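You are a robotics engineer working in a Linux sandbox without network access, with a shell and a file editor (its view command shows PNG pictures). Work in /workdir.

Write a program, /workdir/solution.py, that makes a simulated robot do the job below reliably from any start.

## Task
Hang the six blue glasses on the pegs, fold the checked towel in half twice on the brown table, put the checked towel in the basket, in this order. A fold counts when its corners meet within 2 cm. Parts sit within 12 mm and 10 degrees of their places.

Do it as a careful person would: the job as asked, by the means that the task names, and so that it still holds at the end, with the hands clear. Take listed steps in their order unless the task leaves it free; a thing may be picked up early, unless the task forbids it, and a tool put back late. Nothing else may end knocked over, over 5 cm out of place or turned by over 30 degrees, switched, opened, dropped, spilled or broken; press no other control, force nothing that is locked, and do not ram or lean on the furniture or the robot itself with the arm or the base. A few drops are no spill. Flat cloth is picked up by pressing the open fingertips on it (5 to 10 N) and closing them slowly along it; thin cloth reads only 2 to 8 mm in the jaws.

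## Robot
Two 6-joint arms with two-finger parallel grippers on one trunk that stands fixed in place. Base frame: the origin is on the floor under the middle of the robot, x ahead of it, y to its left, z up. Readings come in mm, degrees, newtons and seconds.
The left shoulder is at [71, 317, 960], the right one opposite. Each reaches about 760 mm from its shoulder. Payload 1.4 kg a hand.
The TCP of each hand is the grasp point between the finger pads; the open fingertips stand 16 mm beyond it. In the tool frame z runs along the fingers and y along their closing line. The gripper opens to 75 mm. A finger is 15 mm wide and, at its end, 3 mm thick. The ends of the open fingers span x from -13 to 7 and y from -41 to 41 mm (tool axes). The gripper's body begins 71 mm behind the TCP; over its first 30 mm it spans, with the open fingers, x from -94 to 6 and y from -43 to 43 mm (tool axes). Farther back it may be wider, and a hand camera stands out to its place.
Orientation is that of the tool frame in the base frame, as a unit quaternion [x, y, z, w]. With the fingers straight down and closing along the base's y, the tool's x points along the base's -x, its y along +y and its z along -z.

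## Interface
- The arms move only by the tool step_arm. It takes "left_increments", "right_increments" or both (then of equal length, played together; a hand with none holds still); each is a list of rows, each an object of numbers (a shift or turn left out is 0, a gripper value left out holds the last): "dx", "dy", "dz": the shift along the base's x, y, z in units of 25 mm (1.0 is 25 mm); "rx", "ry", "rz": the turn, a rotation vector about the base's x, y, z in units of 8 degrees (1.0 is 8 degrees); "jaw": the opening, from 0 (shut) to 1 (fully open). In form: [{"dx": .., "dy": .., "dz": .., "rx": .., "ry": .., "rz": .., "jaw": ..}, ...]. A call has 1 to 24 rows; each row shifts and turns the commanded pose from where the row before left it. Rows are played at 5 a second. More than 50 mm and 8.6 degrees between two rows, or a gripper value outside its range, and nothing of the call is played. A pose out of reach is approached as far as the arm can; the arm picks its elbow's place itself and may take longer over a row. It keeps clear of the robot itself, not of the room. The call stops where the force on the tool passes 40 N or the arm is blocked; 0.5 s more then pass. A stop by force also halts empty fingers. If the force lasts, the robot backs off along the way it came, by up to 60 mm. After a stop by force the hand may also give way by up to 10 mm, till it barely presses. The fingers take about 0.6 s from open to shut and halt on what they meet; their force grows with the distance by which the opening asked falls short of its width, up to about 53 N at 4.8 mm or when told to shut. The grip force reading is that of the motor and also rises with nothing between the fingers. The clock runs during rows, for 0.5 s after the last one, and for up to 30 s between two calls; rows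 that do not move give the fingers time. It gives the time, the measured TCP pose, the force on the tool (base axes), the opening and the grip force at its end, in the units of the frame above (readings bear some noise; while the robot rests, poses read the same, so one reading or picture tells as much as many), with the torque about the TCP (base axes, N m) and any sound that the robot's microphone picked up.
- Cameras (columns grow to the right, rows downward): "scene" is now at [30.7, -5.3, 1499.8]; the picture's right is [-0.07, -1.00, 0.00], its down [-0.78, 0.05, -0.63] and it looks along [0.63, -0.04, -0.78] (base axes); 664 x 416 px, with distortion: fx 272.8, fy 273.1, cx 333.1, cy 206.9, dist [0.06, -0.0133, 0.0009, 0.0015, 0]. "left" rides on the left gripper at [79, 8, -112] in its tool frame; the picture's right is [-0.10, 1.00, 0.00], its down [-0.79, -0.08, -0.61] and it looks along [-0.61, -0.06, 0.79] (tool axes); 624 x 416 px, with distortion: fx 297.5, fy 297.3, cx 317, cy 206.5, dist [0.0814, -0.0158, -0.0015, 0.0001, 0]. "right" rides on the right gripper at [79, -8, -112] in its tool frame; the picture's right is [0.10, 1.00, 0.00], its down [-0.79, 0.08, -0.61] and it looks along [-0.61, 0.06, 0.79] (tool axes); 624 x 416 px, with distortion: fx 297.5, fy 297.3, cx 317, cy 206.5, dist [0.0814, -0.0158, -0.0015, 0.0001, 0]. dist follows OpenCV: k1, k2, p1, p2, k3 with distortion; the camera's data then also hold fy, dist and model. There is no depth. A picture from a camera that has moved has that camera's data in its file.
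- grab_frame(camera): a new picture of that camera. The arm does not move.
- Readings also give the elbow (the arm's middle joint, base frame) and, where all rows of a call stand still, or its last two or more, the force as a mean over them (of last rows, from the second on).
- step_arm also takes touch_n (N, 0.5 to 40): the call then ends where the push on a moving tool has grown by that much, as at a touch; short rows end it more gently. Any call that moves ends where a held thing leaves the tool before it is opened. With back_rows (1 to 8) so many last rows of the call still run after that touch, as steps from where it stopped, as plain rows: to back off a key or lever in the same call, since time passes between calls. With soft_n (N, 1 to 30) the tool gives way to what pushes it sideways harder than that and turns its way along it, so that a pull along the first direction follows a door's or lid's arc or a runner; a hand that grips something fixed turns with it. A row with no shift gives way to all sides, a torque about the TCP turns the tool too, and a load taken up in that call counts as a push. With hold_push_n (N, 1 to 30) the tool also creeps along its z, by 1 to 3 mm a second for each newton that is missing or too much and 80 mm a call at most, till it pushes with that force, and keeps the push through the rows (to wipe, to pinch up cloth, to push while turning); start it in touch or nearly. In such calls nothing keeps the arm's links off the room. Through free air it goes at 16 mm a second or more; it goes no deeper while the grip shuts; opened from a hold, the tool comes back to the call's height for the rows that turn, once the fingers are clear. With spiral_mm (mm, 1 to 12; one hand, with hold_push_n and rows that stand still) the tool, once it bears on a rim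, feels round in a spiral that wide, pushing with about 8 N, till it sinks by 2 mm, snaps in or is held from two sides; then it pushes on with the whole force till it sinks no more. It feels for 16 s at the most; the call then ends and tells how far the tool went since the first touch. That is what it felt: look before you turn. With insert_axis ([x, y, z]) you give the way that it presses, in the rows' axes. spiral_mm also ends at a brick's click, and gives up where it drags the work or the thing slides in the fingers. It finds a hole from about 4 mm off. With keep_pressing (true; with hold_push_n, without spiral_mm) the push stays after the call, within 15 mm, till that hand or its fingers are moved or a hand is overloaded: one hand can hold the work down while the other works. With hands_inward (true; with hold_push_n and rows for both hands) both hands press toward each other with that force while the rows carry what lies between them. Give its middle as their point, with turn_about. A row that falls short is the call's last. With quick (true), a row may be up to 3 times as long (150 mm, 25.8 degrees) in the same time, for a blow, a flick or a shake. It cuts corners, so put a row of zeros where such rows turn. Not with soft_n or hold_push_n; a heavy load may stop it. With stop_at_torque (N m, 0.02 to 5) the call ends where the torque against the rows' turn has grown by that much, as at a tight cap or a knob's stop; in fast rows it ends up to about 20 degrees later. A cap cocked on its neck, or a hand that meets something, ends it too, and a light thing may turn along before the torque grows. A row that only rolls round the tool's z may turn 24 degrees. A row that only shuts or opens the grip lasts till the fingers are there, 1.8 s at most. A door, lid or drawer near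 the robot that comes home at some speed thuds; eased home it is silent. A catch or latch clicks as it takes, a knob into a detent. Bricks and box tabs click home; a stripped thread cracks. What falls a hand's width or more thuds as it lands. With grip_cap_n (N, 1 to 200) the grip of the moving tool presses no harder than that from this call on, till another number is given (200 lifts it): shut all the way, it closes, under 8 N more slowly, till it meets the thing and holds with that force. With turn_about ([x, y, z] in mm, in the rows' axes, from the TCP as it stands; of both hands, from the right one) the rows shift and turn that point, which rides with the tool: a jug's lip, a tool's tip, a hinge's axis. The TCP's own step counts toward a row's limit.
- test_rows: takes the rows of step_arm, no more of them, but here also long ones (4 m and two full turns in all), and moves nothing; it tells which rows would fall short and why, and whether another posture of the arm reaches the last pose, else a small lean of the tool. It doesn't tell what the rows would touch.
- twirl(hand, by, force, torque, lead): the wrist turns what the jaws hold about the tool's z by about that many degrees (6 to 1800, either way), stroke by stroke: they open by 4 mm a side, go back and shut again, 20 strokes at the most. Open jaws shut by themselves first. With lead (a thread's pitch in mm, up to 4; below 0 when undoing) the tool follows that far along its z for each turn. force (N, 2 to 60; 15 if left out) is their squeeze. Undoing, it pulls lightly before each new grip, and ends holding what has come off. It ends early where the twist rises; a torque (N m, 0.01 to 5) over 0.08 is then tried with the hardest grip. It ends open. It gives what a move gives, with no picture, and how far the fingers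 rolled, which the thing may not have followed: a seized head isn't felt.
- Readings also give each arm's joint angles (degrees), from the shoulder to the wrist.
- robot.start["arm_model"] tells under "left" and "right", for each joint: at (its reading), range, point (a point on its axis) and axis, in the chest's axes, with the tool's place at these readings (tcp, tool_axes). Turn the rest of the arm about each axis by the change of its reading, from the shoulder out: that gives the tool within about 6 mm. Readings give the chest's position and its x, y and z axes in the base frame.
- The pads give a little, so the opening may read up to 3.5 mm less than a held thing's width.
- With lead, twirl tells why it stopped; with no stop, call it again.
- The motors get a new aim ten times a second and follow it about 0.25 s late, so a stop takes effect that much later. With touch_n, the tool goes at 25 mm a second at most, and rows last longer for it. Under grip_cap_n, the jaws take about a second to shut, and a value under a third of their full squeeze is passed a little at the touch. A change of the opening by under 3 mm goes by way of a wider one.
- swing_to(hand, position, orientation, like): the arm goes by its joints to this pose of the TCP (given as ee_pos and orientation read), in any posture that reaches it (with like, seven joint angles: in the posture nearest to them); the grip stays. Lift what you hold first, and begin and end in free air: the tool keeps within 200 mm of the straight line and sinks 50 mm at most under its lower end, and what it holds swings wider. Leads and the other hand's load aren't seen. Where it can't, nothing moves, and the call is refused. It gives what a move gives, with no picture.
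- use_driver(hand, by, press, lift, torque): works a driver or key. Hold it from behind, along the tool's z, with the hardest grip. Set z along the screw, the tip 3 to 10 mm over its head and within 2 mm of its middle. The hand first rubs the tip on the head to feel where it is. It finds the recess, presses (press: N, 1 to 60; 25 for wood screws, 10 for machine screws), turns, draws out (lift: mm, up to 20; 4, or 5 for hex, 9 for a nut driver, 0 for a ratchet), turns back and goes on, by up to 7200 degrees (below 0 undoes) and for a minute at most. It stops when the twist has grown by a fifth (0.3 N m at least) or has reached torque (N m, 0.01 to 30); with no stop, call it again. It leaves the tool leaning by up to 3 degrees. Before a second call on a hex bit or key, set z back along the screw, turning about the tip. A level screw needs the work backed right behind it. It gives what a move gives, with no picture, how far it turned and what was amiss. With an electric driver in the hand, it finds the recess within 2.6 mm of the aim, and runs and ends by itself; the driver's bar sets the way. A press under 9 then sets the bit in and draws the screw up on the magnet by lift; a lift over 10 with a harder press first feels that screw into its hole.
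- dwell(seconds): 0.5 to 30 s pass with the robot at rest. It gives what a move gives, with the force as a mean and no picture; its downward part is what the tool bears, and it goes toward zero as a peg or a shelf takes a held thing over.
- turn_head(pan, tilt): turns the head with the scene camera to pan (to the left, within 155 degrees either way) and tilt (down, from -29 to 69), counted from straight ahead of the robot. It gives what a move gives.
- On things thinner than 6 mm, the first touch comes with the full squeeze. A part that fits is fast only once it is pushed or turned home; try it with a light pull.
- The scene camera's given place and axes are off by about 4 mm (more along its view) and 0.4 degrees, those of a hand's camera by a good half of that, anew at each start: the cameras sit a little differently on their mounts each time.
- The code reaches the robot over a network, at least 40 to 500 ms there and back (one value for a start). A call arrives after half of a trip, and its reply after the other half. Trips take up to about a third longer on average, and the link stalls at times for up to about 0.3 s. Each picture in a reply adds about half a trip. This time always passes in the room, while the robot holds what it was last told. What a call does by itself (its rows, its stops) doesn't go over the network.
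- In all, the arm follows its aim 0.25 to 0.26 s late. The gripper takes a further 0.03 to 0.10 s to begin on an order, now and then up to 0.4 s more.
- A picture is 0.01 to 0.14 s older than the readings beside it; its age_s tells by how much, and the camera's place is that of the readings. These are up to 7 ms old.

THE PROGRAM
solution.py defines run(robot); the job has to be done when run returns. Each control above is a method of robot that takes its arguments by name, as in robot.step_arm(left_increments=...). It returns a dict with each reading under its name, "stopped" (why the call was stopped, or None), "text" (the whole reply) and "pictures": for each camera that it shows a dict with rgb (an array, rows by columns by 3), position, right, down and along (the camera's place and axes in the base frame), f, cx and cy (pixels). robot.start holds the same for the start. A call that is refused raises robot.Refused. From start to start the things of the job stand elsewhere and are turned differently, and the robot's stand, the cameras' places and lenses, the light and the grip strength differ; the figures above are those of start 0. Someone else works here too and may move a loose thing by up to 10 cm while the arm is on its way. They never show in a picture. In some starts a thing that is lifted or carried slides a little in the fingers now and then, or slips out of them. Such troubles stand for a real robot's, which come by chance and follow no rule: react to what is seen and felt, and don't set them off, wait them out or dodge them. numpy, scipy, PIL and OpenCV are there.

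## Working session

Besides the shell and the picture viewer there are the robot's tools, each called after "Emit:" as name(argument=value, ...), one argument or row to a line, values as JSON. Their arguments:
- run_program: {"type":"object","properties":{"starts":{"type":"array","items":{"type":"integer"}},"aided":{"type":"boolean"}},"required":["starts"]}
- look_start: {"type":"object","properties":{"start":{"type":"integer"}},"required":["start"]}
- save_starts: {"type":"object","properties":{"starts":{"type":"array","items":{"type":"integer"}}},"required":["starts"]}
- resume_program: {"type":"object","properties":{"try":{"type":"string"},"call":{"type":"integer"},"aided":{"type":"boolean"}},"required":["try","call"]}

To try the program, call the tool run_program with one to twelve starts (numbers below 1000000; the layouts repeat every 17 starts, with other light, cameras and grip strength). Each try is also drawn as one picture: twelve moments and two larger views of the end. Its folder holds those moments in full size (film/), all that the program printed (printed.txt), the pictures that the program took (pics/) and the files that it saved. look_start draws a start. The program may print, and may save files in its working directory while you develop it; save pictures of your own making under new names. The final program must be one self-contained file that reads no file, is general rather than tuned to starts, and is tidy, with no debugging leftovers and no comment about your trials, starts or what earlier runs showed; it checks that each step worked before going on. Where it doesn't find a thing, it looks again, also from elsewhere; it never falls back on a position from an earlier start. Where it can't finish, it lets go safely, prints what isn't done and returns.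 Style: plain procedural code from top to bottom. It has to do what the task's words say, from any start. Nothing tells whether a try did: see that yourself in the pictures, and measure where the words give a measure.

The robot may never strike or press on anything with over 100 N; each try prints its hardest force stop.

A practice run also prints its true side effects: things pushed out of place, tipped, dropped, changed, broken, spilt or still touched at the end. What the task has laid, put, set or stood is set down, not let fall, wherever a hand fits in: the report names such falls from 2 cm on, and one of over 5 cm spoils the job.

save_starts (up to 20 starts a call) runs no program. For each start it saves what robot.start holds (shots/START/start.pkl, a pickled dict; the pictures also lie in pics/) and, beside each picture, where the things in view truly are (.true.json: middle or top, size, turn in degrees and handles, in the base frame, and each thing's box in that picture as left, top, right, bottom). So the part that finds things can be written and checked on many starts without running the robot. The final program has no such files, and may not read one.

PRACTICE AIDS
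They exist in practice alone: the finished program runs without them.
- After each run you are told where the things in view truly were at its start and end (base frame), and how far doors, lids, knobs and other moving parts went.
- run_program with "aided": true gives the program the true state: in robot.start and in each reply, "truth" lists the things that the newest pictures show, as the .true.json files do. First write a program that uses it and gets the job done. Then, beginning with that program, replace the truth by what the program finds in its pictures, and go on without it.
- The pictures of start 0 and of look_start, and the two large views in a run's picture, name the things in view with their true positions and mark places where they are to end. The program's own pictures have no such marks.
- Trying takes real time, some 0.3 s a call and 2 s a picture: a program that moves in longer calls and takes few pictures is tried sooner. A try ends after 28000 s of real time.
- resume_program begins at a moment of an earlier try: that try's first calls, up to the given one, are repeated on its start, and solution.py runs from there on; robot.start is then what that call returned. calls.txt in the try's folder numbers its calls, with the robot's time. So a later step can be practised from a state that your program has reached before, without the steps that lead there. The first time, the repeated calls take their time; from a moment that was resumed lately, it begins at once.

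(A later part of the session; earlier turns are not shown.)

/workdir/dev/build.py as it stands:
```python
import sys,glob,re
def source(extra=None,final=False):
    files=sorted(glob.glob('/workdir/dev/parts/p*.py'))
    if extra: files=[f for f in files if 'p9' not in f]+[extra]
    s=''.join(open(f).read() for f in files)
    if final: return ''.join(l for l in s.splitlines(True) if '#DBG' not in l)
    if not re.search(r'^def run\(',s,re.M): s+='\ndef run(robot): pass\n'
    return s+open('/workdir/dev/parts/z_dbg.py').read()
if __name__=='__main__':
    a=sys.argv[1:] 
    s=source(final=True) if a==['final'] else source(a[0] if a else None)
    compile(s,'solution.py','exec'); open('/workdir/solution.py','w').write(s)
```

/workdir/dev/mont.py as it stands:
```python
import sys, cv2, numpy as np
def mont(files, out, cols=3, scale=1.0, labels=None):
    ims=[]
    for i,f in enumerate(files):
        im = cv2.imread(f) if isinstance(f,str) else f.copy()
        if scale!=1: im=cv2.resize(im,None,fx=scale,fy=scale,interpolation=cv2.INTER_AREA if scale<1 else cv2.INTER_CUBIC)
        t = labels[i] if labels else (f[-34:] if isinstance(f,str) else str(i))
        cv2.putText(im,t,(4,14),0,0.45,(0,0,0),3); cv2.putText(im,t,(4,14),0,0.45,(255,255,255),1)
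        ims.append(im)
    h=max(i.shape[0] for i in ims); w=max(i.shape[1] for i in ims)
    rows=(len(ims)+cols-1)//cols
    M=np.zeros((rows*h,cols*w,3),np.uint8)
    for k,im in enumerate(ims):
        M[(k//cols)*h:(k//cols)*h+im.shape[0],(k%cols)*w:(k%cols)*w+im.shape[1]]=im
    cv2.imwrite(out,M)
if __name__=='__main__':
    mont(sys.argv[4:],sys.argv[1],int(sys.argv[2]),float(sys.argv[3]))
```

```bash
cd /workdir/dev; cat parts/p6_fold.py parts/p7_basket.py parts/p9_run.py parts/z_dbg.py
```

```text
# ---------------------------------------------------------------- folding the towel

EAR = 6.5                       # a corner that lacks more than this is tucked in
TOP_PLY, LEAD = 126.0, 18.0     # how far from the near hem the first fold is taken, and what the lower ply then leads by
HALF_WIDTH = 136.0              # of an evenly folded towel
SCOOP_OUTSIDE = 9.0             # how far outside an edge the gathering finger comes down


def framed_ends(length, breadth, slack, least_area):
    """The ends of the towel, which has to lie square before the robot with about this size."""
    towel = see_towel()
    frame = frame_of(towel)
    dbg("frame", frame.long, frame.short, "area", frame.area, "filled", frame.filled, heading(frame.across))  #DBG
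    if abs(frame.long - length) > slack or frame.short > breadth + slack or frame.area < least_area or frame.across[0] < 0.85:
        raise Miss("the towel does not lie as it should")
    return ends_of(towel)


def viewing_pose(hand, end):
    """The pose from which a hand's camera sees a corner from close by."""
    p = at(on_end(end, 38, 8), TABLE + 170)
    for _ in range(3):
        pose = leaned(hand, p, tool(heading(end.out), 0))
        camera, along = pose[0] + pose[1] @ CAMERA, pose[1][:, 2]
        p = p + at(on_end(end, -42, 8), TABLE) - camera - along * (TABLE - camera[2]) / along[2]
    return pose


def look_at_ends(ends):
    """The ends of the towel as the hands' own cameras see them."""
    move_through({hand: viewing_pose(hand, end) for hand, end in ends.items()},
                 step=44, rest=2, jaws={hand: FULL_JAW for hand in ends})
    ends = {hand: end_near(towel_map(look(hand), end.corner, 220, 1.0, THICK[bot.folds]), end) for hand, end in ends.items()}
    dbg("ENDS", {hand: round(end.ear, 1) for hand, end in ends.items()}, dbg_corners(ends))  #DBG
    return ends


def flatten_corners(ends):
    """Rub out near corners of the open towel that are tucked under. Gives its ends."""
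    for tries in range(3):
        ends = look_at_ends(ends)
        length, tucked = dist(*(end.corner for end in ends.values())), [hand for hand in HANDS if ends[hand].ear > EAR]
        dbg("FLAT", tries, length, tucked)  #DBG
        if not -12 < length - LONG < 20 or any(end.ear > 30 for end in ends.values()):
            break
        if not tucked:
            return ends
        if tries < 2:
            ears = {hand: ends[hand].ear for hand in tucked}
            ways = {hand: unit(ends[hand].out + ends[hand].inward) for hand in tucked}
            depths = {hand: max(1.5 * ear, ear + 7) for hand, ear in ears.items()}
            rub({hand: ends[hand].corner + ways[hand] * depths[hand] for hand in tucked},
                {hand: ways[hand] * (2 * ear + 8) for hand, ear in ears.items()},
                {hand: -ways[hand] * (2 * ear + 2 + depths[hand]) for hand, ear in ears.items()})
    raise Miss("the towel does not lie flat")


def fold_lengthwise(ends):
    """Lift the open towel near the middles of its ends, and lay it down doubled with the near half on top."""
    dbg_top()  #DBG
    bot.margins = {hand: end.margins for hand, end in ends.items()}
    points = {hand: on_end(end, TOP_PLY, HEM_DEPTH) for hand, end in ends.items()}
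    poses = poses_at(points, {hand: end.out for hand, end in ends.items()}, OPENING, 30)
    come_over(poses, OPENING)
    pinch(poses)
    span, drop = max(dist(*points.values()), LONG - 2 * HEM_DEPTH) - 4, SHORT - TOP_PLY - OPENING / 2
    axes = {hand: turn([0, 0, bot.site.yaw - heading(end.out)]) @ poses[hand][1] for hand, end in ends.items()}

    def carry(*places, **options):
        move_through(*[abreast(out, height, span, axes) for out, height in places], **options)
        check_hold(HANDS)

    move_through(lifted(aims(HANDS), 50), abreast(SHORT / 2, drop + 40, span, axes), step=20, rest=1)
    carry((170, drop + 10), (130, 0.5 * drop), (10, 0.5 * drop), (-10, drop + 25), (-30, drop + 10), step=20, rest=2)
    carry((70, 0.58 * drop), (150, 32), (170, 12), step=14, rest=2)
    let_go(HANDS, 30)
    bot.folds, bot.set_back = 1, LEAD


def top_corner(hand, end, expected):
    """Where on an end of the doubled towel the top ply's corner lies, as its stripes tell."""
    return expected + wrap(end.margins - bot.margins[hand] - expected, CHECK)


def ply_corners(hand, end):
    """The corner of the top ply, and that of the lower one, which stands out under it."""
    breadth = edge_level(end.line, HALF_WIDTH + LEAD / 2, 40, 110)
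    top = top_corner(hand, end, np.array([max(2 * (breadth - HALF_WIDTH), 13), 4]))
    dbg("ply", hand, "breadth", breadth, "top", top)  #DBG
    if not 7 < top[0] < 48:
        raise Miss("the plies lie too far from where they should")
    low = np.array([0, edge_level(end.line[:, ::-1], 0, max(top[0] - 9, 3), max(top[0] - 4, 7))])
    dbg("low", low, "ear", np.linalg.norm(end.line - low, axis=1).min())  #DBG
    if np.linalg.norm(end.line - low, axis=1).min() > EAR:
        raise Miss("a corner of the lower ply is tucked in")
    return on_end(end, *top), on_end(end, *low)


def true_up(rough):
    """Slide the top ply of the doubled towel till its corners lie on the lower ones. Gives the ends."""
    ends = look_at_ends(rough)
    tops, lows = ({hand: dbg_plies(hand, end)[ply] for hand, end in ends.items()} for ply in (0, 1))
    dbg("lengths", dist(*tops.values()), dist(*lows.values()))  #DBG
    if dist(*lows.values()) < LONG - 10:
        raise Miss("the lower ply has a pleat")
    for tries in range(3):
        rub({hand: tops[hand] + 20 * end.out + 22 * end.inward for hand, end in ends.items()},
            {hand: lows[hand] - tops[hand] for hand in HANDS})
        bot.set_back, ends = 0, look_at_ends(rough)
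        for hand, end in ends.items():
            tops[hand] = on_end(end, *top_corner(hand, end, (lows[hand] - end.corner) @ np.c_[end.out, end.inward]))
        dbg_offsets(tops, lows, ends)  #DBG
        if max(dist(tops[hand], lows[hand]) for hand in HANDS) < 6 + 2 * tries:
            return ends
    raise Miss("the corners of the first fold do not meet")


def scoop(hand, end, inset, opening, roll):
    """Take all plies of an end: one finger pins them, the other gathers them up from outside.

    Gives the tool's axes, and how much of the end stands up between the fingers."""
    point = on_end(end, inset, opening / 2 - SCOOP_OUTSIDE)
    R = poses_at({hand: point}, {hand: end.inward}, opening, 30)[hand][1]
    dbg("scoop", hand, "az", heading(R[:, 1]) - 90, "tilt", np.degrees(np.arccos(min(1, -R[2, 2]))), dbg_corners({hand: end}))  #DBG
    inward = unit(R[:2, 1]) * np.sign(R[:2, 1] @ end.inward)
    pose = finger_pose(point, TABLE, turn(np.cross(at(inward, 0), UP) * roll) @ R)
    come_over({hand: pose}, opening)
    pinch({hand: pose}, {hand: inward * (opening / 2 + 6)}, 9.0)
    dbg_sub("scooped", end); look(hand)  #DBG
    return R, opening - SCOOP_OUTSIDE


def lay_end_down(hand, point, outward, height, R):
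    """Let go of an end that stands up between the fingers, and sweep it down flat."""
    opening, sweep = dbg_pick("lay", (22, 40), (60, 0), (60, 40))  #DBG
    go(hand, carried(hand, point, height + 14, R), step=12, rest=2)
    settle([hand], within=3, tries=1)
    go(hand, carried(hand, point, height, R), step=6, rest=1)
    check_hold([hand])
    frame = SimpleNamespace(corner=point, inward=-outward, out=np.array([outward[1], -outward[0]]) * np.sign(outward[1])); dbg_sub("down", frame); look(hand)  #DBG
    set_jaws({hand: 14}, rows=3)
    slide({hand: outward * opening / 2}, 0, opening, rows=5)
    dbg_sub("opened", frame); look(hand)  #DBG
    while sweep > 0 and finger_room(carried(hand, point + outward * (opening / 2 + sweep), height, R), opening) < 2:
        sweep -= 8
    if sweep > 0:
        slide({hand: outward * sweep}, 0)
    dbg_sub("swept", frame)  #DBG
    withdraw([hand])
    dbg_sub("left", frame)  #DBG


def fold_across(ends):
    """Take the left end of the doubled towel, draw the towel clear of the basket, and lay that end on the right one."""
    inset, height = dbg_pick("inset", 35, 62), dbg_pick("release", 12, 20)  #DBG
    park(["right"])
    source, target = ends["left"], ends["right"]
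    R, flap = scoop("left", source, inset, OPENING, dbg_pick("strip roll", 2, 4))
    start = on_end(source, inset, flap)
    gap = np.linalg.norm(rim(bot.basket, BASKET, 0)[:, :2] - on_end(target, inset, 0), axis=1).min()
    pull = np.clip(max(95 - gap, -130 - target.corner[1]), 15, 130)
    while pull > 15 and finger_room(carried("left", start - source.inward * pull, 50, R), 0) < 12:
        pull -= 10
    start = start - source.inward * pull
    dbg("pull", pull, "gap", gap)  #DBG
    go("left", carried("left", start, 45, R), step=10, rest=1)
    check_hold(["left"])
    target.corner = target.corner + target.inward * (pull + 5)
    target = look_at_ends({"right": target})["right"]
    park(["right"])
    R = turn([0, 0, heading(target.out) - heading(source.out)]) @ R
    goal = on_end(target, inset, flap + 10)
    dbg_sub("pulled", target)  #DBG
    go("left", *[carried("left", start + (goal - start) * share, height, R)
                 for share, height in ((0.22, 75), (0.5, 125), (0.8, 85))], step=15)
    lay_end_down("left", goal, -target.inward, height, R)
    dbg_sub("FOLD2", target)  #DBG
    bot.folds = 2


# ---------------------------------------------------------------- putting the towel in the basket

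FLOOR = 4.0                     # of the basket, above the table


def check_pad():
    """Look at the twice folded towel, also from close by. Gives its ends."""
    ends = framed_ends(LONG / 2 + 8, HALF_WIDTH + 12, 45, 0.2)
    end = ends["right"] = look_at_ends({"right": ends["right"]})["right"]
    dbg("PAD margins", wrap(end.margins - bot.margins["left"], CHECK), "ear", end.ear)  #DBG
    dbg_side_look(end)  #DBG
    if dbg_spread() > 32: raise Miss("true spread")  #DBG
    return ends


def put_in_basket(ends):
    """Take the folded towel by one end, draw it over the basket's rim and lay it down inside."""
    how = dbg_pick("basket", "open", "spine")  #DBG
    inset = 45 if how == "open" else HALF_WIDTH / 2
    end = ends["right"] if how == "open" else look_at_ends({"right": ends["left"]})["right"]
    R, flap = scoop("right", end, inset, 52.0, dbg_pick("pad roll", 5, 7))
    start, tail = on_end(end, inset, flap), LONG / 2 - flap
    if how == "open":
        go("right", carried("right", start - end.inward * 25, 60, R), step=14, rest=1)
    else:
        go("right", carried("right", start + end.inward * 20, 85, R), carried("right", start + end.inward * 60, tail + 45, R), step=18, rest=1)
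    dbg_sub("lifted", end)  #DBG
    check_hold(["right"])
    bot.basket = find_basket(look("scene"))
    way, out = toward(bot.basket[2] - 90), toward(bot.basket[2])
    R = turn([0, 0, heading(out) - heading(end.out)]) @ R
    wall = bot.basket[:2] - way * 126 + out * (inset - HALF_WIDTH / 2)
    route = ((-35, 85), (40, 85), (110, 55)) if how == "open" else ((-20, tail + 30), (50, 110), (110, 60))
    go("right", *[carried("right", wall + way * along, height, R) for along, height in route], step=16)
    dbg_sub("over", end); look("right")  #DBG
    lay_end_down("right", wall + way * (tail + 22), way, FLOOR + 18, R)


def check_basket():
    frame = frame_of(see_towel())
    dbg("BASKET frame", frame.long, frame.short, "area", frame.area, "filled", frame.filled, in_box(frame.corners, bot.basket, BASKET, 5))  #DBG
    dbg_basket_look(frame)  #DBG
    if not in_box(frame.corners, bot.basket, BASKET, 5):
        raise Miss("the towel is not in the basket")


# ---------------------------------------------------------------- the job

ATTEMPTS = 14                   # at spreading, folding and stowing the towel


def fold_and_stow():
    """Spread the towel, fold it twice and lay it in the basket; where a check fails, begin with spreading again."""
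    bot.folds, bot.set_back, bot.dice = 0, 0, np.random.default_rng(0)
    bot.dice = np.random.default_rng(int(abs(bot.arm["left"].errors.sum()) * 1e6))  #DBG
    make_room()
    failed_lifts = 0
    for _ in range(ATTEMPTS):
        if dbg_late(): raise Trouble("late")  #DBG
        try:
            failed_lifts += 1
            spread(see_towel(), skip=(failed_lifts - 1) // 2)
            failed_lifts = 0
            fold_lengthwise(flatten_corners(framed_ends(LONG + 5, SHORT + 15, 30, 0.8)))
            if dbg_late(1): raise Trouble("late")  #DBG
            fold_across(true_up(framed_ends(LONG + 5, HALF_WIDTH + 15, 40, 0.4)))
            put_in_basket(check_pad())
            check_basket()
            dbg("DONE", bot.now["clock"]); continue  #DBG
            return
        except Miss as miss:
            dbg("MISS", miss)  #DBG
            recover()
        except Exception: dbg_crash(); recover()  #DBG
    raise Trouble("the towel does not lie neatly folded in the basket")


def run(robot):
    connect(robot)
    left_to_do = ["hanging the glasses", "folding the towel and putting it in the basket"]
    try:
        survey()
        hang_glasses()
        left_to_do.pop(0)
        park()
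        dbg_mark("glasses")  #DBG
        fold_and_stow()
        park()
    except (Trouble, Miss, robot.Refused) as trouble:
        dbg("TROUBLE", repr(trouble))  #DBG
        print(f"Not done: {'; '.join(left_to_do)} ({trouble}).")

# ---- development only
import time, pickle
np.set_printoptions(precision=1, suppress=True, linewidth=200)
DBG=SimpleNamespace(log=[],t0=time.time(),calls=0,file=None,truth={},echo=False,pics=0)
def dbg(*a):
    s=' '.join(str(np.round(x,2) if isinstance(x,float) else x) for x in a)
    if DBG.echo: print(s)
    if DBG.file: DBG.file.write(s+'\n'); DBG.file.flush()
def dbg_call(targets):
    r=bot.now
    extra=[l[:150] for l in r['text'].split('\n') if 'reach' in l or 'sound' in l or 'heard' in l or 'thud' in l or 'clear' in l]
    s=f"   [{DBG.calls}] t={r['clock']} real={time.time()-DBG.t0:.0f} {r['stopped'] or ''} {' '.join(extra)}"
    for h in targets:
        p,R=where(h); a=bot.arm[h]
        s+=f" {h[0]}:{p} off{p-a.aim[0]} rot{turn_between(a.aim[1],R)} held{a.sent+DROOP-joints(h)} F{r[h+'_contact_force']} w{r[h+'_width']}/{r[h+'_finger_force']}"
    dbg(s)
def truth(name): return DBG.truth.get(name)
def dbg_save(name,img): cv2.imwrite(f'dbg_{DBG.calls:03d}_{name}.png',img)
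class Proxy:
    def __init__(s,r):
        s.r=r; s.start=r.start; s.Refused=r.Refused; s.keep('start',{},r.start)
    def keep(s,name,kw,r):
        gl=[t for t in r.get('truth') or [] if t['name']=='blue glass']
        for t in r.get('truth') or []: DBG.truth[t['name']]=t
        if gl: DBG.truth['glasses']=gl
        rec={k:v for k,v in r.items() if k not in('pictures','text')}
        rec['pictures']={c:dict(p,rgb=cv2.imencode('.png',p['rgb'])[1]) for c,p in (r.get('pictures') or {}).items()}
        cal={h:(a.errors.copy(),a.side.copy(),a.sent.copy(),a.goal.copy()) for h,a in bot.arm.items()} if hasattr(bot,'arm') else None
        DBG.log.append(dict(call=DBG.calls,name=name,kw=kw,r=rec,cal=cal,head=getattr(bot,'head_error',None)))
    def __getattr__(s,name):
        def f(**kw):
            r=getattr(s.r,name)(**kw); DBG.calls+=1; s.keep(name,kw,r)
            if name=='grab_frame':
                t=[t for t in r.get('truth') or [] if t['name']=='checked towel']
                dbg(f"   [{DBG.calls}] look {kw['camera']}",*([np.array(t[0]['own_corners']).astype(int).tolist(),t[0]['lies_open'],t[0]['top_z']] if t else []))
            return r
        return f
def dbg_mark(name,**extra):
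    keep={k:v for k,v in vars(bot).items() if k not in('robot','views','first_scene')}
    pickle.dump((DBG.calls,keep,DBG.truth,extra),open(f'mark_{name}.pkl','wb')); dbg('MARK',name,'call',DBG.calls)
def dbg_resume(robot,run,name):
    DBG.calls,keep,DBG.truth,extra=pickle.load(open(f'/workdir/runs/{run}/mark_{name}.pkl','rb'))
    vars(bot).update(keep); bot.robot=robot; return extra
def dbg_restore(robot,run,call):
    dbg_resume(robot,run,'glasses'); DBG.calls=call
    e=[e for e in pickle.load(open(f'/workdir/runs/{run}/log.pkl','rb')) if e['call']<=call]
    bot.now=[x['r'] for x in e if 'clock' in x['r']][-1]
    for h,a in bot.arm.items():
        a.errors,a.side,a.sent,a.goal=e[-1]['cal'][h]; a.aim=forward(h,a.goal)[:2]; a.push=np.zeros(3)
_run=run
def run(robot):
    DBG.file=open('log.txt','w'); DBG.t0=time.time()
    try: _run(Proxy(robot))
    except Exception as e:
        import traceback; dbg('CRASH',traceback.format_exc()); print('CRASH',repr(e)[:100])
    finally:
        dbg('END real',time.time()-DBG.t0); pickle.dump(DBG.log,open('log.pkl','wb'))
DBG.force={}
def dbg_pick(name,*options):
    x=DBG.force.get(name,options[bot.dice.integers(len(options))]); dbg('VARIANT',name,x); return x
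def true_corners():
    t=truth('checked towel'); return np.array(t['own_corners']) if t else None
def dbg_corners(ends):
    c=true_corners()
    if c is None: return ''
    out={}
    for h,e in ends.items():
        d=(c[:,:2]-e.corner)@np.c_[e.out,e.inward]; out[h]=[np.round(x).astype(int).tolist() for x in d if np.linalg.norm(x)<60]
    return out
def dbg_top():
    c=true_corners()
    if c is not None: bot.top_ply=list(np.argsort(c[:,0])[:2])
def true_plies():
    c=true_corners()
    if c is None or not hasattr(bot,'top_ply'): return None
    return [dict(zip(HANDS,sorted(x[:,:2],key=lambda p:-p[1]))) for x in (c[bot.top_ply],np.delete(c,bot.top_ply,0))]
def dbg_plies(hand,end):
    key=(DBG.calls,hand)
    if key not in DBG.memo:
        t=true_plies(); A=np.c_[end.out,end.inward]
        if t: dbg('true ply',hand,'top',(t[0][hand]-end.corner)@A,'low',(t[1][hand]-end.corner)@A,'lengths',dist(*t[0].values()),dist(*t[1].values()))
        try: DBG.memo[key]=ply_corners(hand,end)
        except Miss as m:
            if not(DBG.cheat and t and dist(t[0][hand],t[1][hand])<35 and min(dist(*x.values()) for x in t)>366): raise
            dbg('CHEAT',m); DBG.memo[key]=t[0][hand],t[1][hand]
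    return DBG.memo[key]
def dbg_offsets(tops,lows,ends):
    t=true_plies(); A={h:np.c_[e.out,e.inward] for h,e in ends.items()}
    dbg('OFFSETS',{h:(tops[h]-lows[h])@A[h] for h in HANDS},*(['true',{h:(t[0][h]-t[1][h])@A[h] for h in HANDS},'low moved',{h:(t[1][h]-lows[h])@A[h] for h in HANDS}] if t else []))
DBG.cheat=True; DBG.limit=2700; DBG.memo={}
def dbg_late(more=0): return time.time()-DBG.t0>DBG.limit+250*more
def dbg_follow(paths,goals,gaps):
    for h,path in paths.items():
        short=max(dist(forward(h,q)[0],p[0]) for q,p in zip(goals[h][1:],path))
        if short>5: dbg('SHORT',h,path[-1][0],short)
    if min(gaps)<10: dbg('NEAR',min(gaps),gaps[0],gaps[-1])
def dbg_spread():
    c=true_corners()
    return 0 if c is None else max(dist(a[:2],b[:2]) for a,b in itertools.combinations(c,2))
def dbg_sub(label,end):
    c=true_corners()
    if c is None: return
    order=getattr(bot,'top_ply',[0,1]); order=list(order)+[i for i in range(4) if i not in order]
    dbg('SUB',label,np.c_[(c[order,:2]-end.corner)@np.c_[end.out,end.inward],c[order,2]-750].round().astype(int).tolist(),'spread',round(dbg_spread()),'top',truth('checked towel')['top_z'])
def dbg_holds(label,span):
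    c=true_corners()
    if c is not None: dbg(label,'span',span,{h:(int(np.linalg.norm(c-where(h)[0],axis=1).argmin()),round(np.linalg.norm(c-where(h)[0],axis=1).min())) for h in HANDS})
def dbg_side_look(end):
    h='right'
    if dist(end.corner,bot.basket[:2])>170:
        go(h,leaned(h,at(on_end(end,35,8),TABLE+75),tool(heading(end.out),0)),step=30,rest=2); look(h)
def dbg_basket_look(frame):
    for side in (1,-1):
        end=SimpleNamespace(corner=frame.middle+side*frame.along*frame.long/2-frame.across*frame.short/2,out=frame.across,inward=-side*frame.along)
        c=true_corners()
        if c is not None and dist(c[:,:2].mean(0),end.corner)<70:
            move_through({'right':viewing_pose('right',end)},step=44,rest=2,jaws={'right':FULL_JAW}); look('right')
def score(label):
    c=true_corners()
    if c is None: return dbg('SCORE',label,'t',bot.now['clock'])
    t=truth('checked towel'); pairs=list(itertools.combinations(c,2))
    dbg('SCORE',label,'t',bot.now['clock'],'xy',round(max(dist(a[:2],b[:2]) for a,b in pairs)),'xyz',round(max(dist(a,b) for a,b in pairs)),'rel',(c-[*c[:,:2].mean(0).round(),750]).astype(int).tolist(),'open',t['lies_open'],'top',t['top_z'])
def dbg_crash():
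    import traceback; dbg('CRASH',traceback.format_exc())
```

```bash
cd /workdir/runs; cat ../dev/s26.sh; ls -d 026*; for d in 026_start*; do echo "== $d"; grep -E "^(SUB|VARIANT (inset|release|strip|lay)|OFFSETS|pull|scoop|PINCH \{'left': [0-9.]+\}$)" $d/log.txt | cut -c1-210 | head -0; grep -nE "^(SCORE state[12]|FLAT)" $d/log.txt | cut -c1-150; done
```

```text
for d in $@; do echo "== $d"; grep -E "^(HANGS|WALK|MISS|FLAT|CHEAT|OFFSETS|SUB FOLD2|DONE|CRASH|frame|BASKET)" $d/log.txt | sed 's/np.float64//g; s/np.True_/T/g; s/np.False_/F/g; s/True/T/g; s/False/F/g; s/array//g; s/area 0\./area /; s/filled 0\./filled /; s/\([0-9]\)\.[0-9]*/\1/g' | tr -d "'{}()" | sed 's/left/L/g; s/right/R/g; s/  */ /g; s/^\(WALK . \)span [0-9]* \(hem [0-9]*\).*/\2/; s/^HANGS span//; s/MISS the towel does not lie as it should/X/' | cut -c1-110 | tr '\n' '|' ; echo; done
026_start149
026_start150
026_start151
026_start152
026_start153
026_start154
026_start155
026_start156
026_start157
026_start158
026_start161
026_start162
== 026_start149
== 026_start150
355:FLAT 0 373.45 []
373:SCORE state1 t 460.3 xy 387 xyz 387 rel [[13, -192, 4], [-1, 180, 2], [2, 195, 1], [-15, -183, 1]] open 0.51 top 764.0
476:SCORE state2 t 572.6 xy 31 xyz 36 rel [[-3, -2, 4], [2, -6, 8], [15, 10, 19], [-14, -2, 1]] open 0.26 top 791.0
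== 026_start151
535:FLAT 0 369.47 ['left']
552:FLAT 1 373.27 ['left']
572:FLAT 2 372.59 ['left']
623:FLAT 0 368.98 ['right']
641:FLAT 1 373.97 []
659:SCORE state1 t 873.8 xy 382 xyz 382 rel [[6, -192, 5], [-16, 180, 1], [13, 190, 14], [-4, -177, 5]] open 0.52 top 765.0
745:SCORE state2 t 971.3 xy 243 xyz 243 rel [[27, -74, 5], [-29, 162, 7], [12, -52, 25], [-11, -36, 2]] open 0.3 top 793.0
== 026_start152
650:FLAT 0 371.69 []
668:SCORE state1 t 907.0 xy 370 xyz 370 rel [[9, -182, 18], [8, 173, 4], [-17, 187, 11], [2, -177, 27]] open 0.46 top 777.0
== 026_start153
== 026_start154
== 026_start155
467:FLAT 0 373.65 ['right']
486:FLAT 1 376.93 ['right']
506:FLAT 2 377.86 ['right']
559:FLAT 0 371.64 []
577:SCORE state1 t 715.0 xy 380 xyz 380 rel [[-21, 189, 1], [1, -178, 12], [13, -189, 3], [6, 180, 9]] open 0.53 top 765.0
661:SCORE state2 t 801.5 xy 27 xyz 30 rel [[-9, 13, 21], [-2, -7, 13], [-3, -7, 6], [15, 0, 29]] open 0.27 top 792.0
== 026_start156
317:FLAT 0 375.99 ['left']
336:FLAT 1 377.44 ['left']
356:FLAT 2 368.95 ['left']
407:FLAT 0 379.16 ['left']
427:FLAT 1 382.95 []
445:SCORE state1 t 551.9 xy 382 xyz 382 rel [[13, -186, 3], [1, 191, 1], [-24, 184, 1], [9, -191, 1]] open 0.52 top 764.0
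517:SCORE state2 t 624.3 xy 31 xyz 38 rel [[-10, -3, 3], [16, 11, 24], [-1, 7, 16], [-3, -13, 1]] open 0.26 top 787.0
753:FLAT 0 375.05 ['right']
818:FLAT 0 378.22 []
836:SCORE state1 t 1032.9 xy 376 xyz 376 rel [[6, 187, 1], [26, -182, 1], [-8, -189, 8], [-25, 184, 2]] open 0.44 top 776.0
== 026_start157
351:FLAT 0 378.68 ['left']
371:FLAT 1 378.1 ['left']
390:FLAT 2 376.41 ['left']
438:FLAT 0 377.56 []
456:SCORE state1 t 558.0 xy 379 xyz 379 rel [[-16, -189, 1], [-5, 185, 12], [11, 189, 2], [11, -184, 8]] open 0.55 top 763.0
543:SCORE state2 t 648.4 xy 39 xyz 40 rel [[-12, -13, 1], [1, 24, 6], [12, -12, 9], [-2, 1, 11]] open 0.27 top 787.0
== 026_start158
330:FLAT 0 374.67 []
348:SCORE state1 t 468.7 xy 378 xyz 378 rel [[9, 189, 8], [14, -185, 4], [-13, -188, 1], [-12, 185, 11]] open 0.54 top 763.0
419:SCORE state1 t 549.2 xy 382 xyz 382 rel [[9, 191, 14], [2, -179, 3], [2, -191, 1], [-12, 178, 14]] open 0.52 top 764.0
462:FLAT 0 375.15 ['left']
481:FLAT 1 375.84 ['left']
500:FLAT 2 376.05 ['left']
552:FLAT 0 374.45 []
570:SCORE state1 t 755.6 xy 378 xyz 378 rel [[6, 191, 6], [15, -184, 3], [-10, -187, 1], [-11, 181, 10]] open 0.55 top 762.0
604:SCORE state1 t 789.7 xy 367 xyz 367 rel [[5, 182, 5], [2, -181, 3], [-11, -184, 1], [3, 183, 10]] open 0.53 top 765.0
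642:FLAT 0 376.01 ['left']
661:FLAT 1 376.89 ['left']
681:FLAT 2 376.16 ['left']
734:FLAT 0 373.28 ['right']
753:FLAT 1 372.94 ['right']
772:FLAT 2 372.11 ['right']
825:FLAT 0 373.29 ['left']
844:FLAT 1 374.93 ['left']
863:FLAT 2 374.79 ['left']
911:FLAT 0 375.2 ['right']
931:FLAT 1 373.0 ['right']
949:FLAT 2 372.61 ['right']
== 026_start161
373:FLAT 0 377.33 []
391:SCORE state1 t 569.8 xy 376 xyz 376 rel [[8, 188, 9], [14, -183, 19], [-13, -187, 1], [-10, 182, 1]] open 0.51 top 773.0
460:SCORE state2 t 651.8 xy 32 xyz 33 rel [[13, -6, 7], [-5, 3, 13], [-9, -14, 1], [0, 17, 7]] open 0.27 top 781.0
649:FLAT 0 371.71 []
668:SCORE state1 t 955.5 xy 368 xyz 368 rel [[-22, 184, 1], [-3, -183, 4], [19, -182, 4], [4, 182, 6]] open 0.52 top 765.0
== 026_start162
326:FLAT 0 365.58 []
344:SCORE state1 t 431.7 xy 374 xyz 374 rel [[-12, -188, 1], [-11, 185, 9], [9, 185, 3], [13, -183, 7]] open 0.54 top 765.0
413:SCORE state2 t 502.9 xy 33 xyz 34 rel [[-11, -11, 1], [-6, 22, 4], [15, -1, 8], [3, -9, 13]] open 0.28 top 799.0
429:SCORE state2 t 517.3 xy 33 xyz 34 rel [[-11, -11, 1], [-6, 22, 4], [15, -1, 8], [3, -9, 13]] open 0.28 top 799.0
454:SCORE state2 t 542.1 xy 56 xyz 57 rel [[-7, -19, 1], [-22, 33, 1], [20, -1, 8], [8, -14, 14]] open 0.29 top 792.0
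```

```bash
cd /workdir/dev; cat t_v.py t_w.py; cat e16.py; cat off.py
```

```text
import sys
from off import *
ims=[];labs=[]
cols=int(sys.argv[1])
for a in sys.argv[2:]:
    run,c=a.split(':'); want=set()
    for x in c.split(','):
        lo,hi=(x.split('-')*2)[:2] if '-' in x else (x,x); want|=set(range(int(lo),int(hi)+1))
    for v in load(run):
        if v['call'] in want:
            im=bgr(v)[:,:624].copy(); t=v['truth'].get('checked towel')
            for i,c in enumerate(t['own_corners'] if t else []):
                p=project(v,np.array(c)).astype(int); cv2.circle(im,tuple(p.tolist()),4,(255,255,0)); cv2.putText(im,str(i),tuple((p+4).tolist()),0,.6,(255,255,0))
            ims.append(im); labs.append(f"{run[9:]} {v['call']} {v['name']}")
mont(ims,'m1.png',cols,min(1,1560/624/cols),labs)
import sys
from off import *
# t_w.py cols zoom run:calls -> crops round the true corners nearest to the camera
ims=[];labs=[]; cols=int(sys.argv[1]); half=int(sys.argv[2])
for a in sys.argv[3:]:
    run,c=a.split(':'); want=set()
    for x in c.split(','):
        lo,hi=(x.split('-')*2)[:2] if '-' in x else (x,x); want|=set(range(int(lo),int(hi)+1))
    for v in load(run):
        if v['call'] in want and v['name']!='scene':
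            t=v['truth'].get('checked towel'); C=np.array(t['own_corners']); d=np.linalg.norm(C-v['place'],axis=1); near=C[d<d.min()+60]
            m=project(v,near.mean(0)); m=np.clip(m+(0,half*0.45),half,(624-half,416-half)).astype(int); k=390/(2*half)
            im=cv2.resize(bgr(v)[m[1]-half:m[1]+half,m[0]-half:m[0]+half],(390,390),interpolation=cv2.INTER_CUBIC)
            for i,c in enumerate(C):
                p=((project(v,c)-m+half)*k).astype(int); cv2.circle(im,tuple(p.tolist()),3,(255,255,0)); cv2.putText(im,f'{i}:{c[2]-750:.0f}',tuple((p+4).tolist()),0,.4,(255,0,0))
            ims.append(im); labs.append(f"{run[9:]} {v['call']} {v['name']}")
mont(ims,'m1.png',cols,1,labs)

def run(robot):
    dbg_resume(robot,'014_start123','folded'); bot.folds=1; bot.misses=0
    DBG.force={'pull':50,'inset':60,'release':24,'basket inset':45,'basket':'drag','basket release':20}
    towel=see_towel(); lies_folded(towel,LONG,20)
    maps,ends=look_at_ends(ends_of(towel,HALF_WIDTH)); bot.margins={h:np.zeros(2) for h in HANDS}; ply_offsets(maps,ends); dbg(dbg_corners(ends))
    fold_across(ends); bot.folds=2; towel=see_towel(); score('fold2'); lies_folded(towel,LONG/2,20)
    put_in_basket(check_corners(towel)); towel=see_towel(); score('basket'); lies_folded(towel,LONG/2,20); check_corners(towel)
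"""offline: load the current code and the logs"""
import build,sys,pickle,glob,os
from mont import mont
exec(compile(build.source(),'sol','exec'))
DBG.echo=True
class Fake:
    def __init__(s,start): s.start=start
    def grab_frame(s,camera): return dict(pictures={camera:s.pic})
def fake_look(now,cam,pic):
    bot.now=now; bot.robot.pic=pic; return look(cam)
def load(run,cal=True):
    """list of (call, view, truth)"""
    L=pickle.load(open(f'/workdir/runs/{run}/log.pkl','rb'))
    st=L[0]['r']
    if 'arm_model' not in st: st=pickle.load(open('/workdir/shots/3/start.pkl','rb'))
    connect(Fake(st)); now=st; out=[]
    for e in L:
        if 'clock' in e['r']: now=e['r']
        if e['name']=='grab_frame':
            if e['cal']:
                for h in HANDS: bot.arm[h].errors,bot.arm[h].side=e['cal'][h][:2]
                bot.head_error=e['head']
            for cam,p in e['r']['pictures'].items():
                v=fake_look(now,cam,dict(p,rgb=cv2.imdecode(p['rgb'],1))); v['call']=e['call']; v['truth']={t['name']:t for t in e['r'].get('truth') or []}; v['all']=e['r'].get('truth') or []; v['now']=now
                out.append(v)
    return out
def bgr(v): return cv2.cvtColor(v['rgb'],cv2.COLOR_RGB2BGR).copy()
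```

```bash
cd /workdir/runs; for d in 026_start150 026_start156 026_start162; do echo "== $d"; grep -E "^(SUB|VARIANT|OFFSETS|pull|scoop|PINCH|FLAT|ENDS|true ply|frame|SCORE)|look (left|right|scene)" $d/log.txt | awk '/^FLAT/{f=1} f' | sed 's/array//g; s/np.float64//g' | cut -c1-190 | sed -n 1,48p; done
```

```text
== 026_start150
FLAT 0 373.45 []
PINCH {'left': 2.1, 'right': 2.1}
   [252] look scene [[384, -212, 754], [370, 160, 752], [373, 175, 751], [356, -203, 751]] 0.51 764.0
SCORE state1 t 460.3 xy 387 xyz 387 rel [[13, -192, 4], [-1, 180, 2], [2, 195, 1], [-15, -183, 1]] open 0.51 top 764.0
frame 390.0 157.5 area 0.53 filled 0.89 -0.0
   [254] look left [[384, -212, 754], [370, 160, 752], [373, 175, 751], [356, -203, 751]] 0.51 764.0
   [255] look right [[384, -212, 754], [370, 160, 752], [373, 175, 751], [356, -203, 751]] 0.51 764.0
ENDS {'left': (4.7), 'right': (10.8)} {'left': [[16, 13], [19, -2]], 'right': [[35, -4], [7, 8]]}
true ply left top [15.6 13.2] low [18.9 -1.9] lengths 372.26 378.38
true ply right top [34.6 -3.7] low [7.2 8.4] lengths 372.26 378.38
   [266] look left [[360, -199, 756], [370, 167, 753], [374, 177, 751], [342, -194, 751]] 0.51 765.0
   [267] look right [[360, -199, 756], [370, 167, 753], [374, 177, 751], [342, -194, 751]] 0.51 765.0
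ENDS {'left': (5.1), 'right': (5.0)} {'left': [[15, 9], [19, -1]], 'right': [[27, 1], [9, 5]]}
OFFSETS {'left': ([-14.4,   2.2]), 'right': ([-0.4,  0.7])} true {'left': ([-3.9, 10.2]), 'right': ([18.2, -4.1])} low moved {'left': ([ 1., -2.]), 'right': ([-6.5,  7.1])}
   [279] look left [[360, -199, 755], [375, 169, 754], [375, 178, 751], [342, -194, 751]] 0.51 766.0
   [280] look right [[360, -199, 755], [375, 169, 754], [375, 178, 751], [342, -194, 751]] 0.51 766.0
ENDS {'left': (4.2), 'right': (5.4)} {'left': [[19, 5], [19, -4]], 'right': [[26, 0], [8, 5]]}
OFFSETS {'left': ([-10.6,   4.2]), 'right': ([-0. , -0.1])} true {'left': ([0.3, 9. ]), 'right': ([18.2, -4.5])} low moved {'left': ([ 1.9, -3.1]), 'right': ([-6.4,  7.2])}
   [291] look left [[359, -200, 754], [378, 171, 755], [375, 178, 751], [342, -194, 751]] 0.51 766.0
   [292] look right [[359, -200, 754], [378, 171, 755], [375, 178, 751], [342, -194, 751]] 0.51 766.0
ENDS {'left': (3.3), 'right': (5.4)} {'left': [[21, 3], [18, -3]], 'right': [[25, -1], [8, 5]]}
OFFSETS {'left': ([-7.6,  3.2]), 'right': ([-0.6,  0.3])} true {'left': ([3.4, 6.7]), 'right': ([17.2, -5.6])} low moved {'left': ([ 1.8, -3.2]), 'right': ([-6.4,  7.2])}
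VARIANT inset 35
VARIANT release 12
VARIANT strip roll 4
scoop left az -5.0 tilt 0.0 {'left': [[21, 3], [18, -3]]}
PINCH {'left': 2.7}
SUB scooped [[19, 373, 4], [32, 39, 45], [36, 24, 30], [4, 370, 1]] spread 349 top 795.0
   [300] look left [[357, -198, 754], [387, 135, 795], [391, 149, 780], [342, -194, 751]] 0.48 795.0
pull 68.8 gap 50.46
   [303] look right [[346, -138, 755], [391, 204, 816], [384, 216, 800], [336, -138, 751]] 0.48 816.0
ENDS {'right': (0.5)} {'right': [[19, 1], [9, 0]]}
SUB pulled [[19, 2, 5], [31, 346, 66], [23, 357, 50], [9, 0, 1]] spread 357 top 816.0
VARIANT lay (60, 40)
SUB down [[-16, -43, 6], [0, -4, 40], [8, 8, 26], [-26, -44, 1]] spread 63 top 790.0
   [309] look left [[346, -137, 756], [365, -100, 790], [375, -89, 776], [336, -138, 751]] 0.26 790.0
SUB opened [[-16, -44, 5], [-4, -39, 29], [8, -20, 21], [-26, -44, 1]] spread 41 top 790.0
   [312] look left [[346, -138, 755], [358, -134, 779], [371, -116, 771], [336, -138, 751]] 0.26 790.0
SUB swept [[-16, -44, 3], [-10, -48, 7], [2, -33, 17], [-27, -44, 1]] spread 30 top 792.0
SUB left [[-16, -44, 4], [-10, -47, 8], [1, -30, 19], [-27, -44, 1]] spread 31 top 791.0
SUB FOLD2 [[19, 1, 4], [25, -3, 8], [36, 14, 19], [8, 0, 1]] spread 31 top 791.0
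   [316] look scene [[346, -138, 754], [351, -142, 758], [364, -126, 769], [335, -138, 751]] 0.26 791.0
SCORE state2 t 572.6 xy 31 xyz 36 rel [[-3, -2, 4], [2, -6, 8], [15, 10, 19], [-14, -2, 1]] open 0.26 top 791.0
frame 190.54 145.7 area 0.25 filled 0.94 -5.14
   [318] look right [[346, -138, 754], [351, -142, 758], [364, -126, 769], [335, -138, 751]] 0.26 791.0
ENDS {'right': (0.8)} {'right': [[23, -12], [29, -15], [36, 2], [13, -13]]}
   [320] look right [[346, -138, 754], [351, -142, 758], [364, -126, 769], [335, -138, 751]] 0.26 791.0
VARIANT basket spine
== 026_start156
FLAT 0 375.99 ['left']
   [235] look left [[657, -37, 752], [646, 264, 753], [426, 298, 751], [398, -72, 759]] 0.87 778.0
   [236] look right [[657, -37, 752], [646, 264, 753], [426, 298, 751], [398, -72, 759]] 0.87 778.0
ENDS {'left': (12.4), 'right': (3.9)} {'left': [[18, 8]], 'right': [[7, -2]]}
FLAT 1 377.44 ['left']
   [251] look left [[656, -37, 751], [642, 267, 753], [425, 304, 751], [396, -65, 759]] 0.86 777.0
   [252] look right [[656, -37, 751], [642, 267, 753], [425, 304, 751], [396, -65, 759]] 0.86 777.0
ENDS {'left': (12.2), 'right': (3.2)} {'left': [[19, 2]], 'right': [[8, -3]]}
FLAT 2 368.95 ['left']
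   [256] look scene [[656, -37, 751], [642, 267, 753], [425, 304, 751], [396, -65, 759]] 0.86 777.0
SCORE state0 t 444.3 xy 413 xyz 413 rel [[126, -154, 1], [112, 150, 3], [-105, 187, 1], [-134, -182, 9]] open 0.86 top 777.0
   [258] look left [[656, -37, 751], [642, 267, 753], [425, 304, 751], [396, -65, 759]] 0.86 777.0
   [259] look right [[656, -37, 751], [642, 267, 753], [425, 304, 751], [396, -65, 759]] 0.86 777.0
PINCH {'left': 2.6, 'right': 2.7}
   [268] look scene [[593, -77, 751], [573, 272, 758], [586, 291, 943], [592, -61, 932]] 0.17 971.0
   [272] look scene [[412, -103, 754], [388, 257, 751], [592, 287, 763], [601, -66, 757]] 0.82 787.0
VARIANT final sweep 0
   [276] look scene [[412, -103, 754], [388, 257, 751], [595, 291, 760], [596, -69, 753]] 0.84 774.0
SCORE state0 t 487.2 xy 434 xyz 434 rel [[-86, -197, 4], [-110, 163, 1], [97, 197, 10], [98, -163, 3]] open 0.84 top 774.0
frame 381.19 255.49 area 0.88 filled 0.93 5.59
   [278] look left [[412, -103, 754], [388, 257, 751], [595, 291, 760], [596, -69, 753]] 0.84 774.0
   [279] look right [[412, -103, 754], [388, 257, 751], [595, 291, 760], [596, -69, 753]] 0.84 774.0
ENDS {'left': (12.0), 'right': (1.4)} {'left': [[22, 18]], 'right': [[4, 0]]}
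FLAT 0 379.16 ['left']
   [294] look left [[407, -97, 756], [363, 277, 751], [585, 299, 759], [590, -64, 753]] 0.85 772.0
   [295] look right [[407, -97, 756], [363, 277, 751], [585, 299, 759], [590, -64, 753]] 0.85 772.0
ENDS {'left': (1.2), 'right': (1.8)} {'left': [[10, 4]], 'right': [[2, 2]]}
FLAT 1 382.95 []
PINCH {'left': 2.2, 'right': 2.2}
   [308] look scene [[431, -102, 753], [419, 275, 751], [394, 268, 751], [427, -107, 751]] 0.52 764.0
SCORE state1 t 551.9 xy 382 xyz 382 rel [[13, -186, 3], [1, 191, 1], [-24, 184, 1], [9, -191, 1]] open 0.52 top 764.0
frame 382.15 156.59 area 0.53 filled 0.92 2.46
   [310] look left [[431, -102, 753], [419, 275, 751], [394, 268, 751], [427, -107, 751]] 0.52 764.0
   [311] look right [[431, -102, 753], [419, 275, 751], [394, 268, 751], [427, -107, 751]] 0.52 764.0
ENDS {'left': (5.4), 'right': (2.6)} {'left': [[34, 2], [9, 9]], 'right': [[13, -1], [8, -6]]}
true ply left top [33.9  1.7] low [8.6 9.1] lengths 377.19 376.45
true ply right top [12.6 -1.1] low [ 8.3 -5.6] lengths 377.19 376.45
   [322] look left [[420, -106, 756], [395, 267, 753], [381, 265, 751], [420, -107, 755]] 0.51 764.0
   [323] look right [[420, -106, 756], [395, 267, 753], [381, 265, 751], [420, -107, 755]] 0.51 764.0
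ENDS {'left': (1.6), 'right': (1.9)} {'left': [[23, 6], [9, 7]], 'right': [[6, -2], [6, -3]]}
OFFSETS {'left': ([-0.2, -0.2]), 'right': ([-1.3,  1.4])} true {'left': ([14.1, -1. ]), 'right': ([0.1, 1. ])} low moved {'left': ([-4.6,  7.4]), 'right': ([ 1.1, -1.2])}
VARIANT inset 62
VARIANT release 12
VARIANT strip roll 4
scoop left az 3.96 tilt 0.0 {'left': [[23, 6], [9, 7]]}
PINCH {'left': 3.2}
SUB scooped [[27, 30, 21], [10, 367, 2], [13, 30, 22], [15, 377, 1]] spread 346 top 786.0
   [331] look left [[414, -94, 752], [401, 243, 771], [387, 242, 772], [419, -103, 751]] 0.47 786.0
== 026_start162
FLAT 0 365.58 []
PINCH {'left': 2.0, 'right': 2.0}
   [240] look scene [[345, -132, 751], [346, 241, 759], [366, 241, 753], [370, -127, 757]] 0.54 765.0
SCORE state1 t 431.7 xy 374 xyz 374 rel [[-12, -188, 1], [-11, 185, 9], [9, 185, 3], [13, -183, 7]] open 0.54 top 765.0
frame 374.07 158.42 area 0.54 filled 0.94 -0.25
   [242] look left [[345, -132, 751], [346, 241, 759], [366, 241, 753], [370, -127, 757]] 0.54 765.0
   [243] look right [[345, -132, 751], [346, 241, 759], [366, 241, 753], [370, -127, 757]] 0.54 765.0
ENDS {'left': (2.5), 'right': (2.0)} {'left': [[-1, 4], [19, 2]], 'right': [[-2, 2], [23, 5]]}
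true ply left top [19.1  2.2] low [-0.9  3.5] lengths 368.02 373.0
true ply right top [23.5  4.9] low [-1.7  2.2] lengths 368.02 373.0
   [254] look left [[334, -136, 751], [336, 239, 755], [345, 237, 754], [349, -138, 762]] 0.52 765.0
   [255] look right [[334, -136, 751], [336, 239, 755], [345, 237, 754], [349, -138, 762]] 0.52 765.0
ENDS {'left': (1.2), 'right': (4.5)} {'left': [[-2, 3], [7, 5]], 'right': [[-3, 5], [12, 2]]}
OFFSETS {'left': ([-1. ,  5.3]), 'right': ([-0.3,  3.3])} true {'left': ([8.9, 1.9]), 'right': ([15. , -2.3])} low moved {'left': ([-11. ,   4.9]), 'right': ([-12.8,  -2. ])}
VARIANT inset 62
VARIANT release 12
VARIANT strip roll 4
scoop left az -0.75 tilt 0.0 {'left': [[-2, 3], [7, 5]]}
PINCH {'left': 1.7}
SUB scooped [[-2, 375, 13], [10, 25, 33], [-16, 377, 1], [2, 21, 29]] spread 356 top 785.0
   [263] look left [[334, -135, 751], [341, 221, 779], [349, 217, 783], [348, -133, 763]] 0.49 785.0
pull 89.65 gap 5.35
   [266] look right [[332, -60, 751], [334, 300, 796], [343, 300, 801], [345, -58, 764]] 0.49 806.0
ENDS {'right': (2.5)} {'right': [[-1, 2], [12, 4]]}
SUB pulled [[12, 5, 13], [15, 363, 51], [-2, 2, 1], [7, 363, 47]] spread 361 top 806.0
VARIANT lay (60, 0)
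SUB down [[-49, -40, 14], [-36, -20, 26], [-64, -42, 1], [-55, -7, 16]] spread 36 top 808.0
   [272] look left [[331, -59, 751], [340, -24, 766], [359, -37, 776], [346, -57, 764]] 0.28 808.0
SUB opened [[-50, -40, 14], [-38, -32, 9], [-64, -42, 1], [-58, -9, 4]] spread 34 top 800.0
   [275] look left [[331, -59, 751], [337, -26, 754], [357, -49, 759], [345, -57, 764]] 0.28 800.0
SUB swept [[-50, -40, 14], [-38, -32, 9], [-64, -42, 1], [-58, -9, 4]] spread 34 top 800.0
SUB left [[-50, -40, 13], [-38, -32, 8], [-64, -42, 1], [-59, -9, 4]] spread 33 top 799.0
SUB FOLD2 [[12, 5, 13], [24, 13, 8], [-2, 3, 1], [3, 36, 4]] spread 33 top 799.0
   [278] look scene [[331, -59, 751], [336, -26, 754], [357, -49, 758], [345, -57, 763]] 0.28 799.0
SCORE state2 t 502.9 xy 33 xyz 34 rel [[-11, -11, 1], [-6, 22, 4], [15, -1, 8], [3, -9, 13]] open 0.28 top 799.0
frame 202.63 146.86 area 0.27 filled 0.93 -2.49
   [280] look right [[331, -59, 751], [336, -26, 754], [357, -49, 758], [345, -57, 763]] 0.28 799.0
ENDS {'right': (7.1)} {'right': [[-5, 10], [4, 42], [22, 17], [9, 11]]}
   [282] look right [[331, -59, 751], [336, -26, 754], [357, -49, 758], [345, -57, 763]] 0.28 799.0
   [286] look scene [[331, -59, 751], [336, -26, 754], [357, -49, 758], [345, -57, 763]] 0.28 799.0
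SCORE state2 t 517.3 xy 33 xyz 34 rel [[-11, -11, 1], [-6, 22, 4], [15, -1, 8], [3, -9, 13]] open 0.28 top 799.0
   [288] look left [[331, -59, 751], [336, -26, 754], [357, -49, 758], [345, -57, 763]] 0.28 799.0
   [289] look right [[331, -59, 751], [336, -26, 754], [357, -49, 758], [345, -57, 763]] 0.28 799.0
PINCH {'left': 2.3, 'right': 0.0}
   [299] look scene [[333, -60, 751], [318, -8, 751], [360, -42, 758], [348, -55, 764]] 0.29 792.0
SCORE state2 t 542.1 xy 56 xyz 57 rel [[-7, -19, 1], [-22, 33, 1], [20, -1, 8], [8, -14, 14]] open 0.29 top 792.0
   [301] look left [[333, -60, 751], [318, -8, 751], [360, -42, 758], [348, -55, 764]] 0.29 792.0
   [302] look right [[333, -60, 751], [318, -8, 751], [360, -42, 758], [348, -55, 764]] 0.29 792.0
```

```bash
cd /workdir/dev; python3 t_v.py 3 026_start162:240,263,266,272,275,278,280,282,286 >/dev/null
```

```text
(no output)
```

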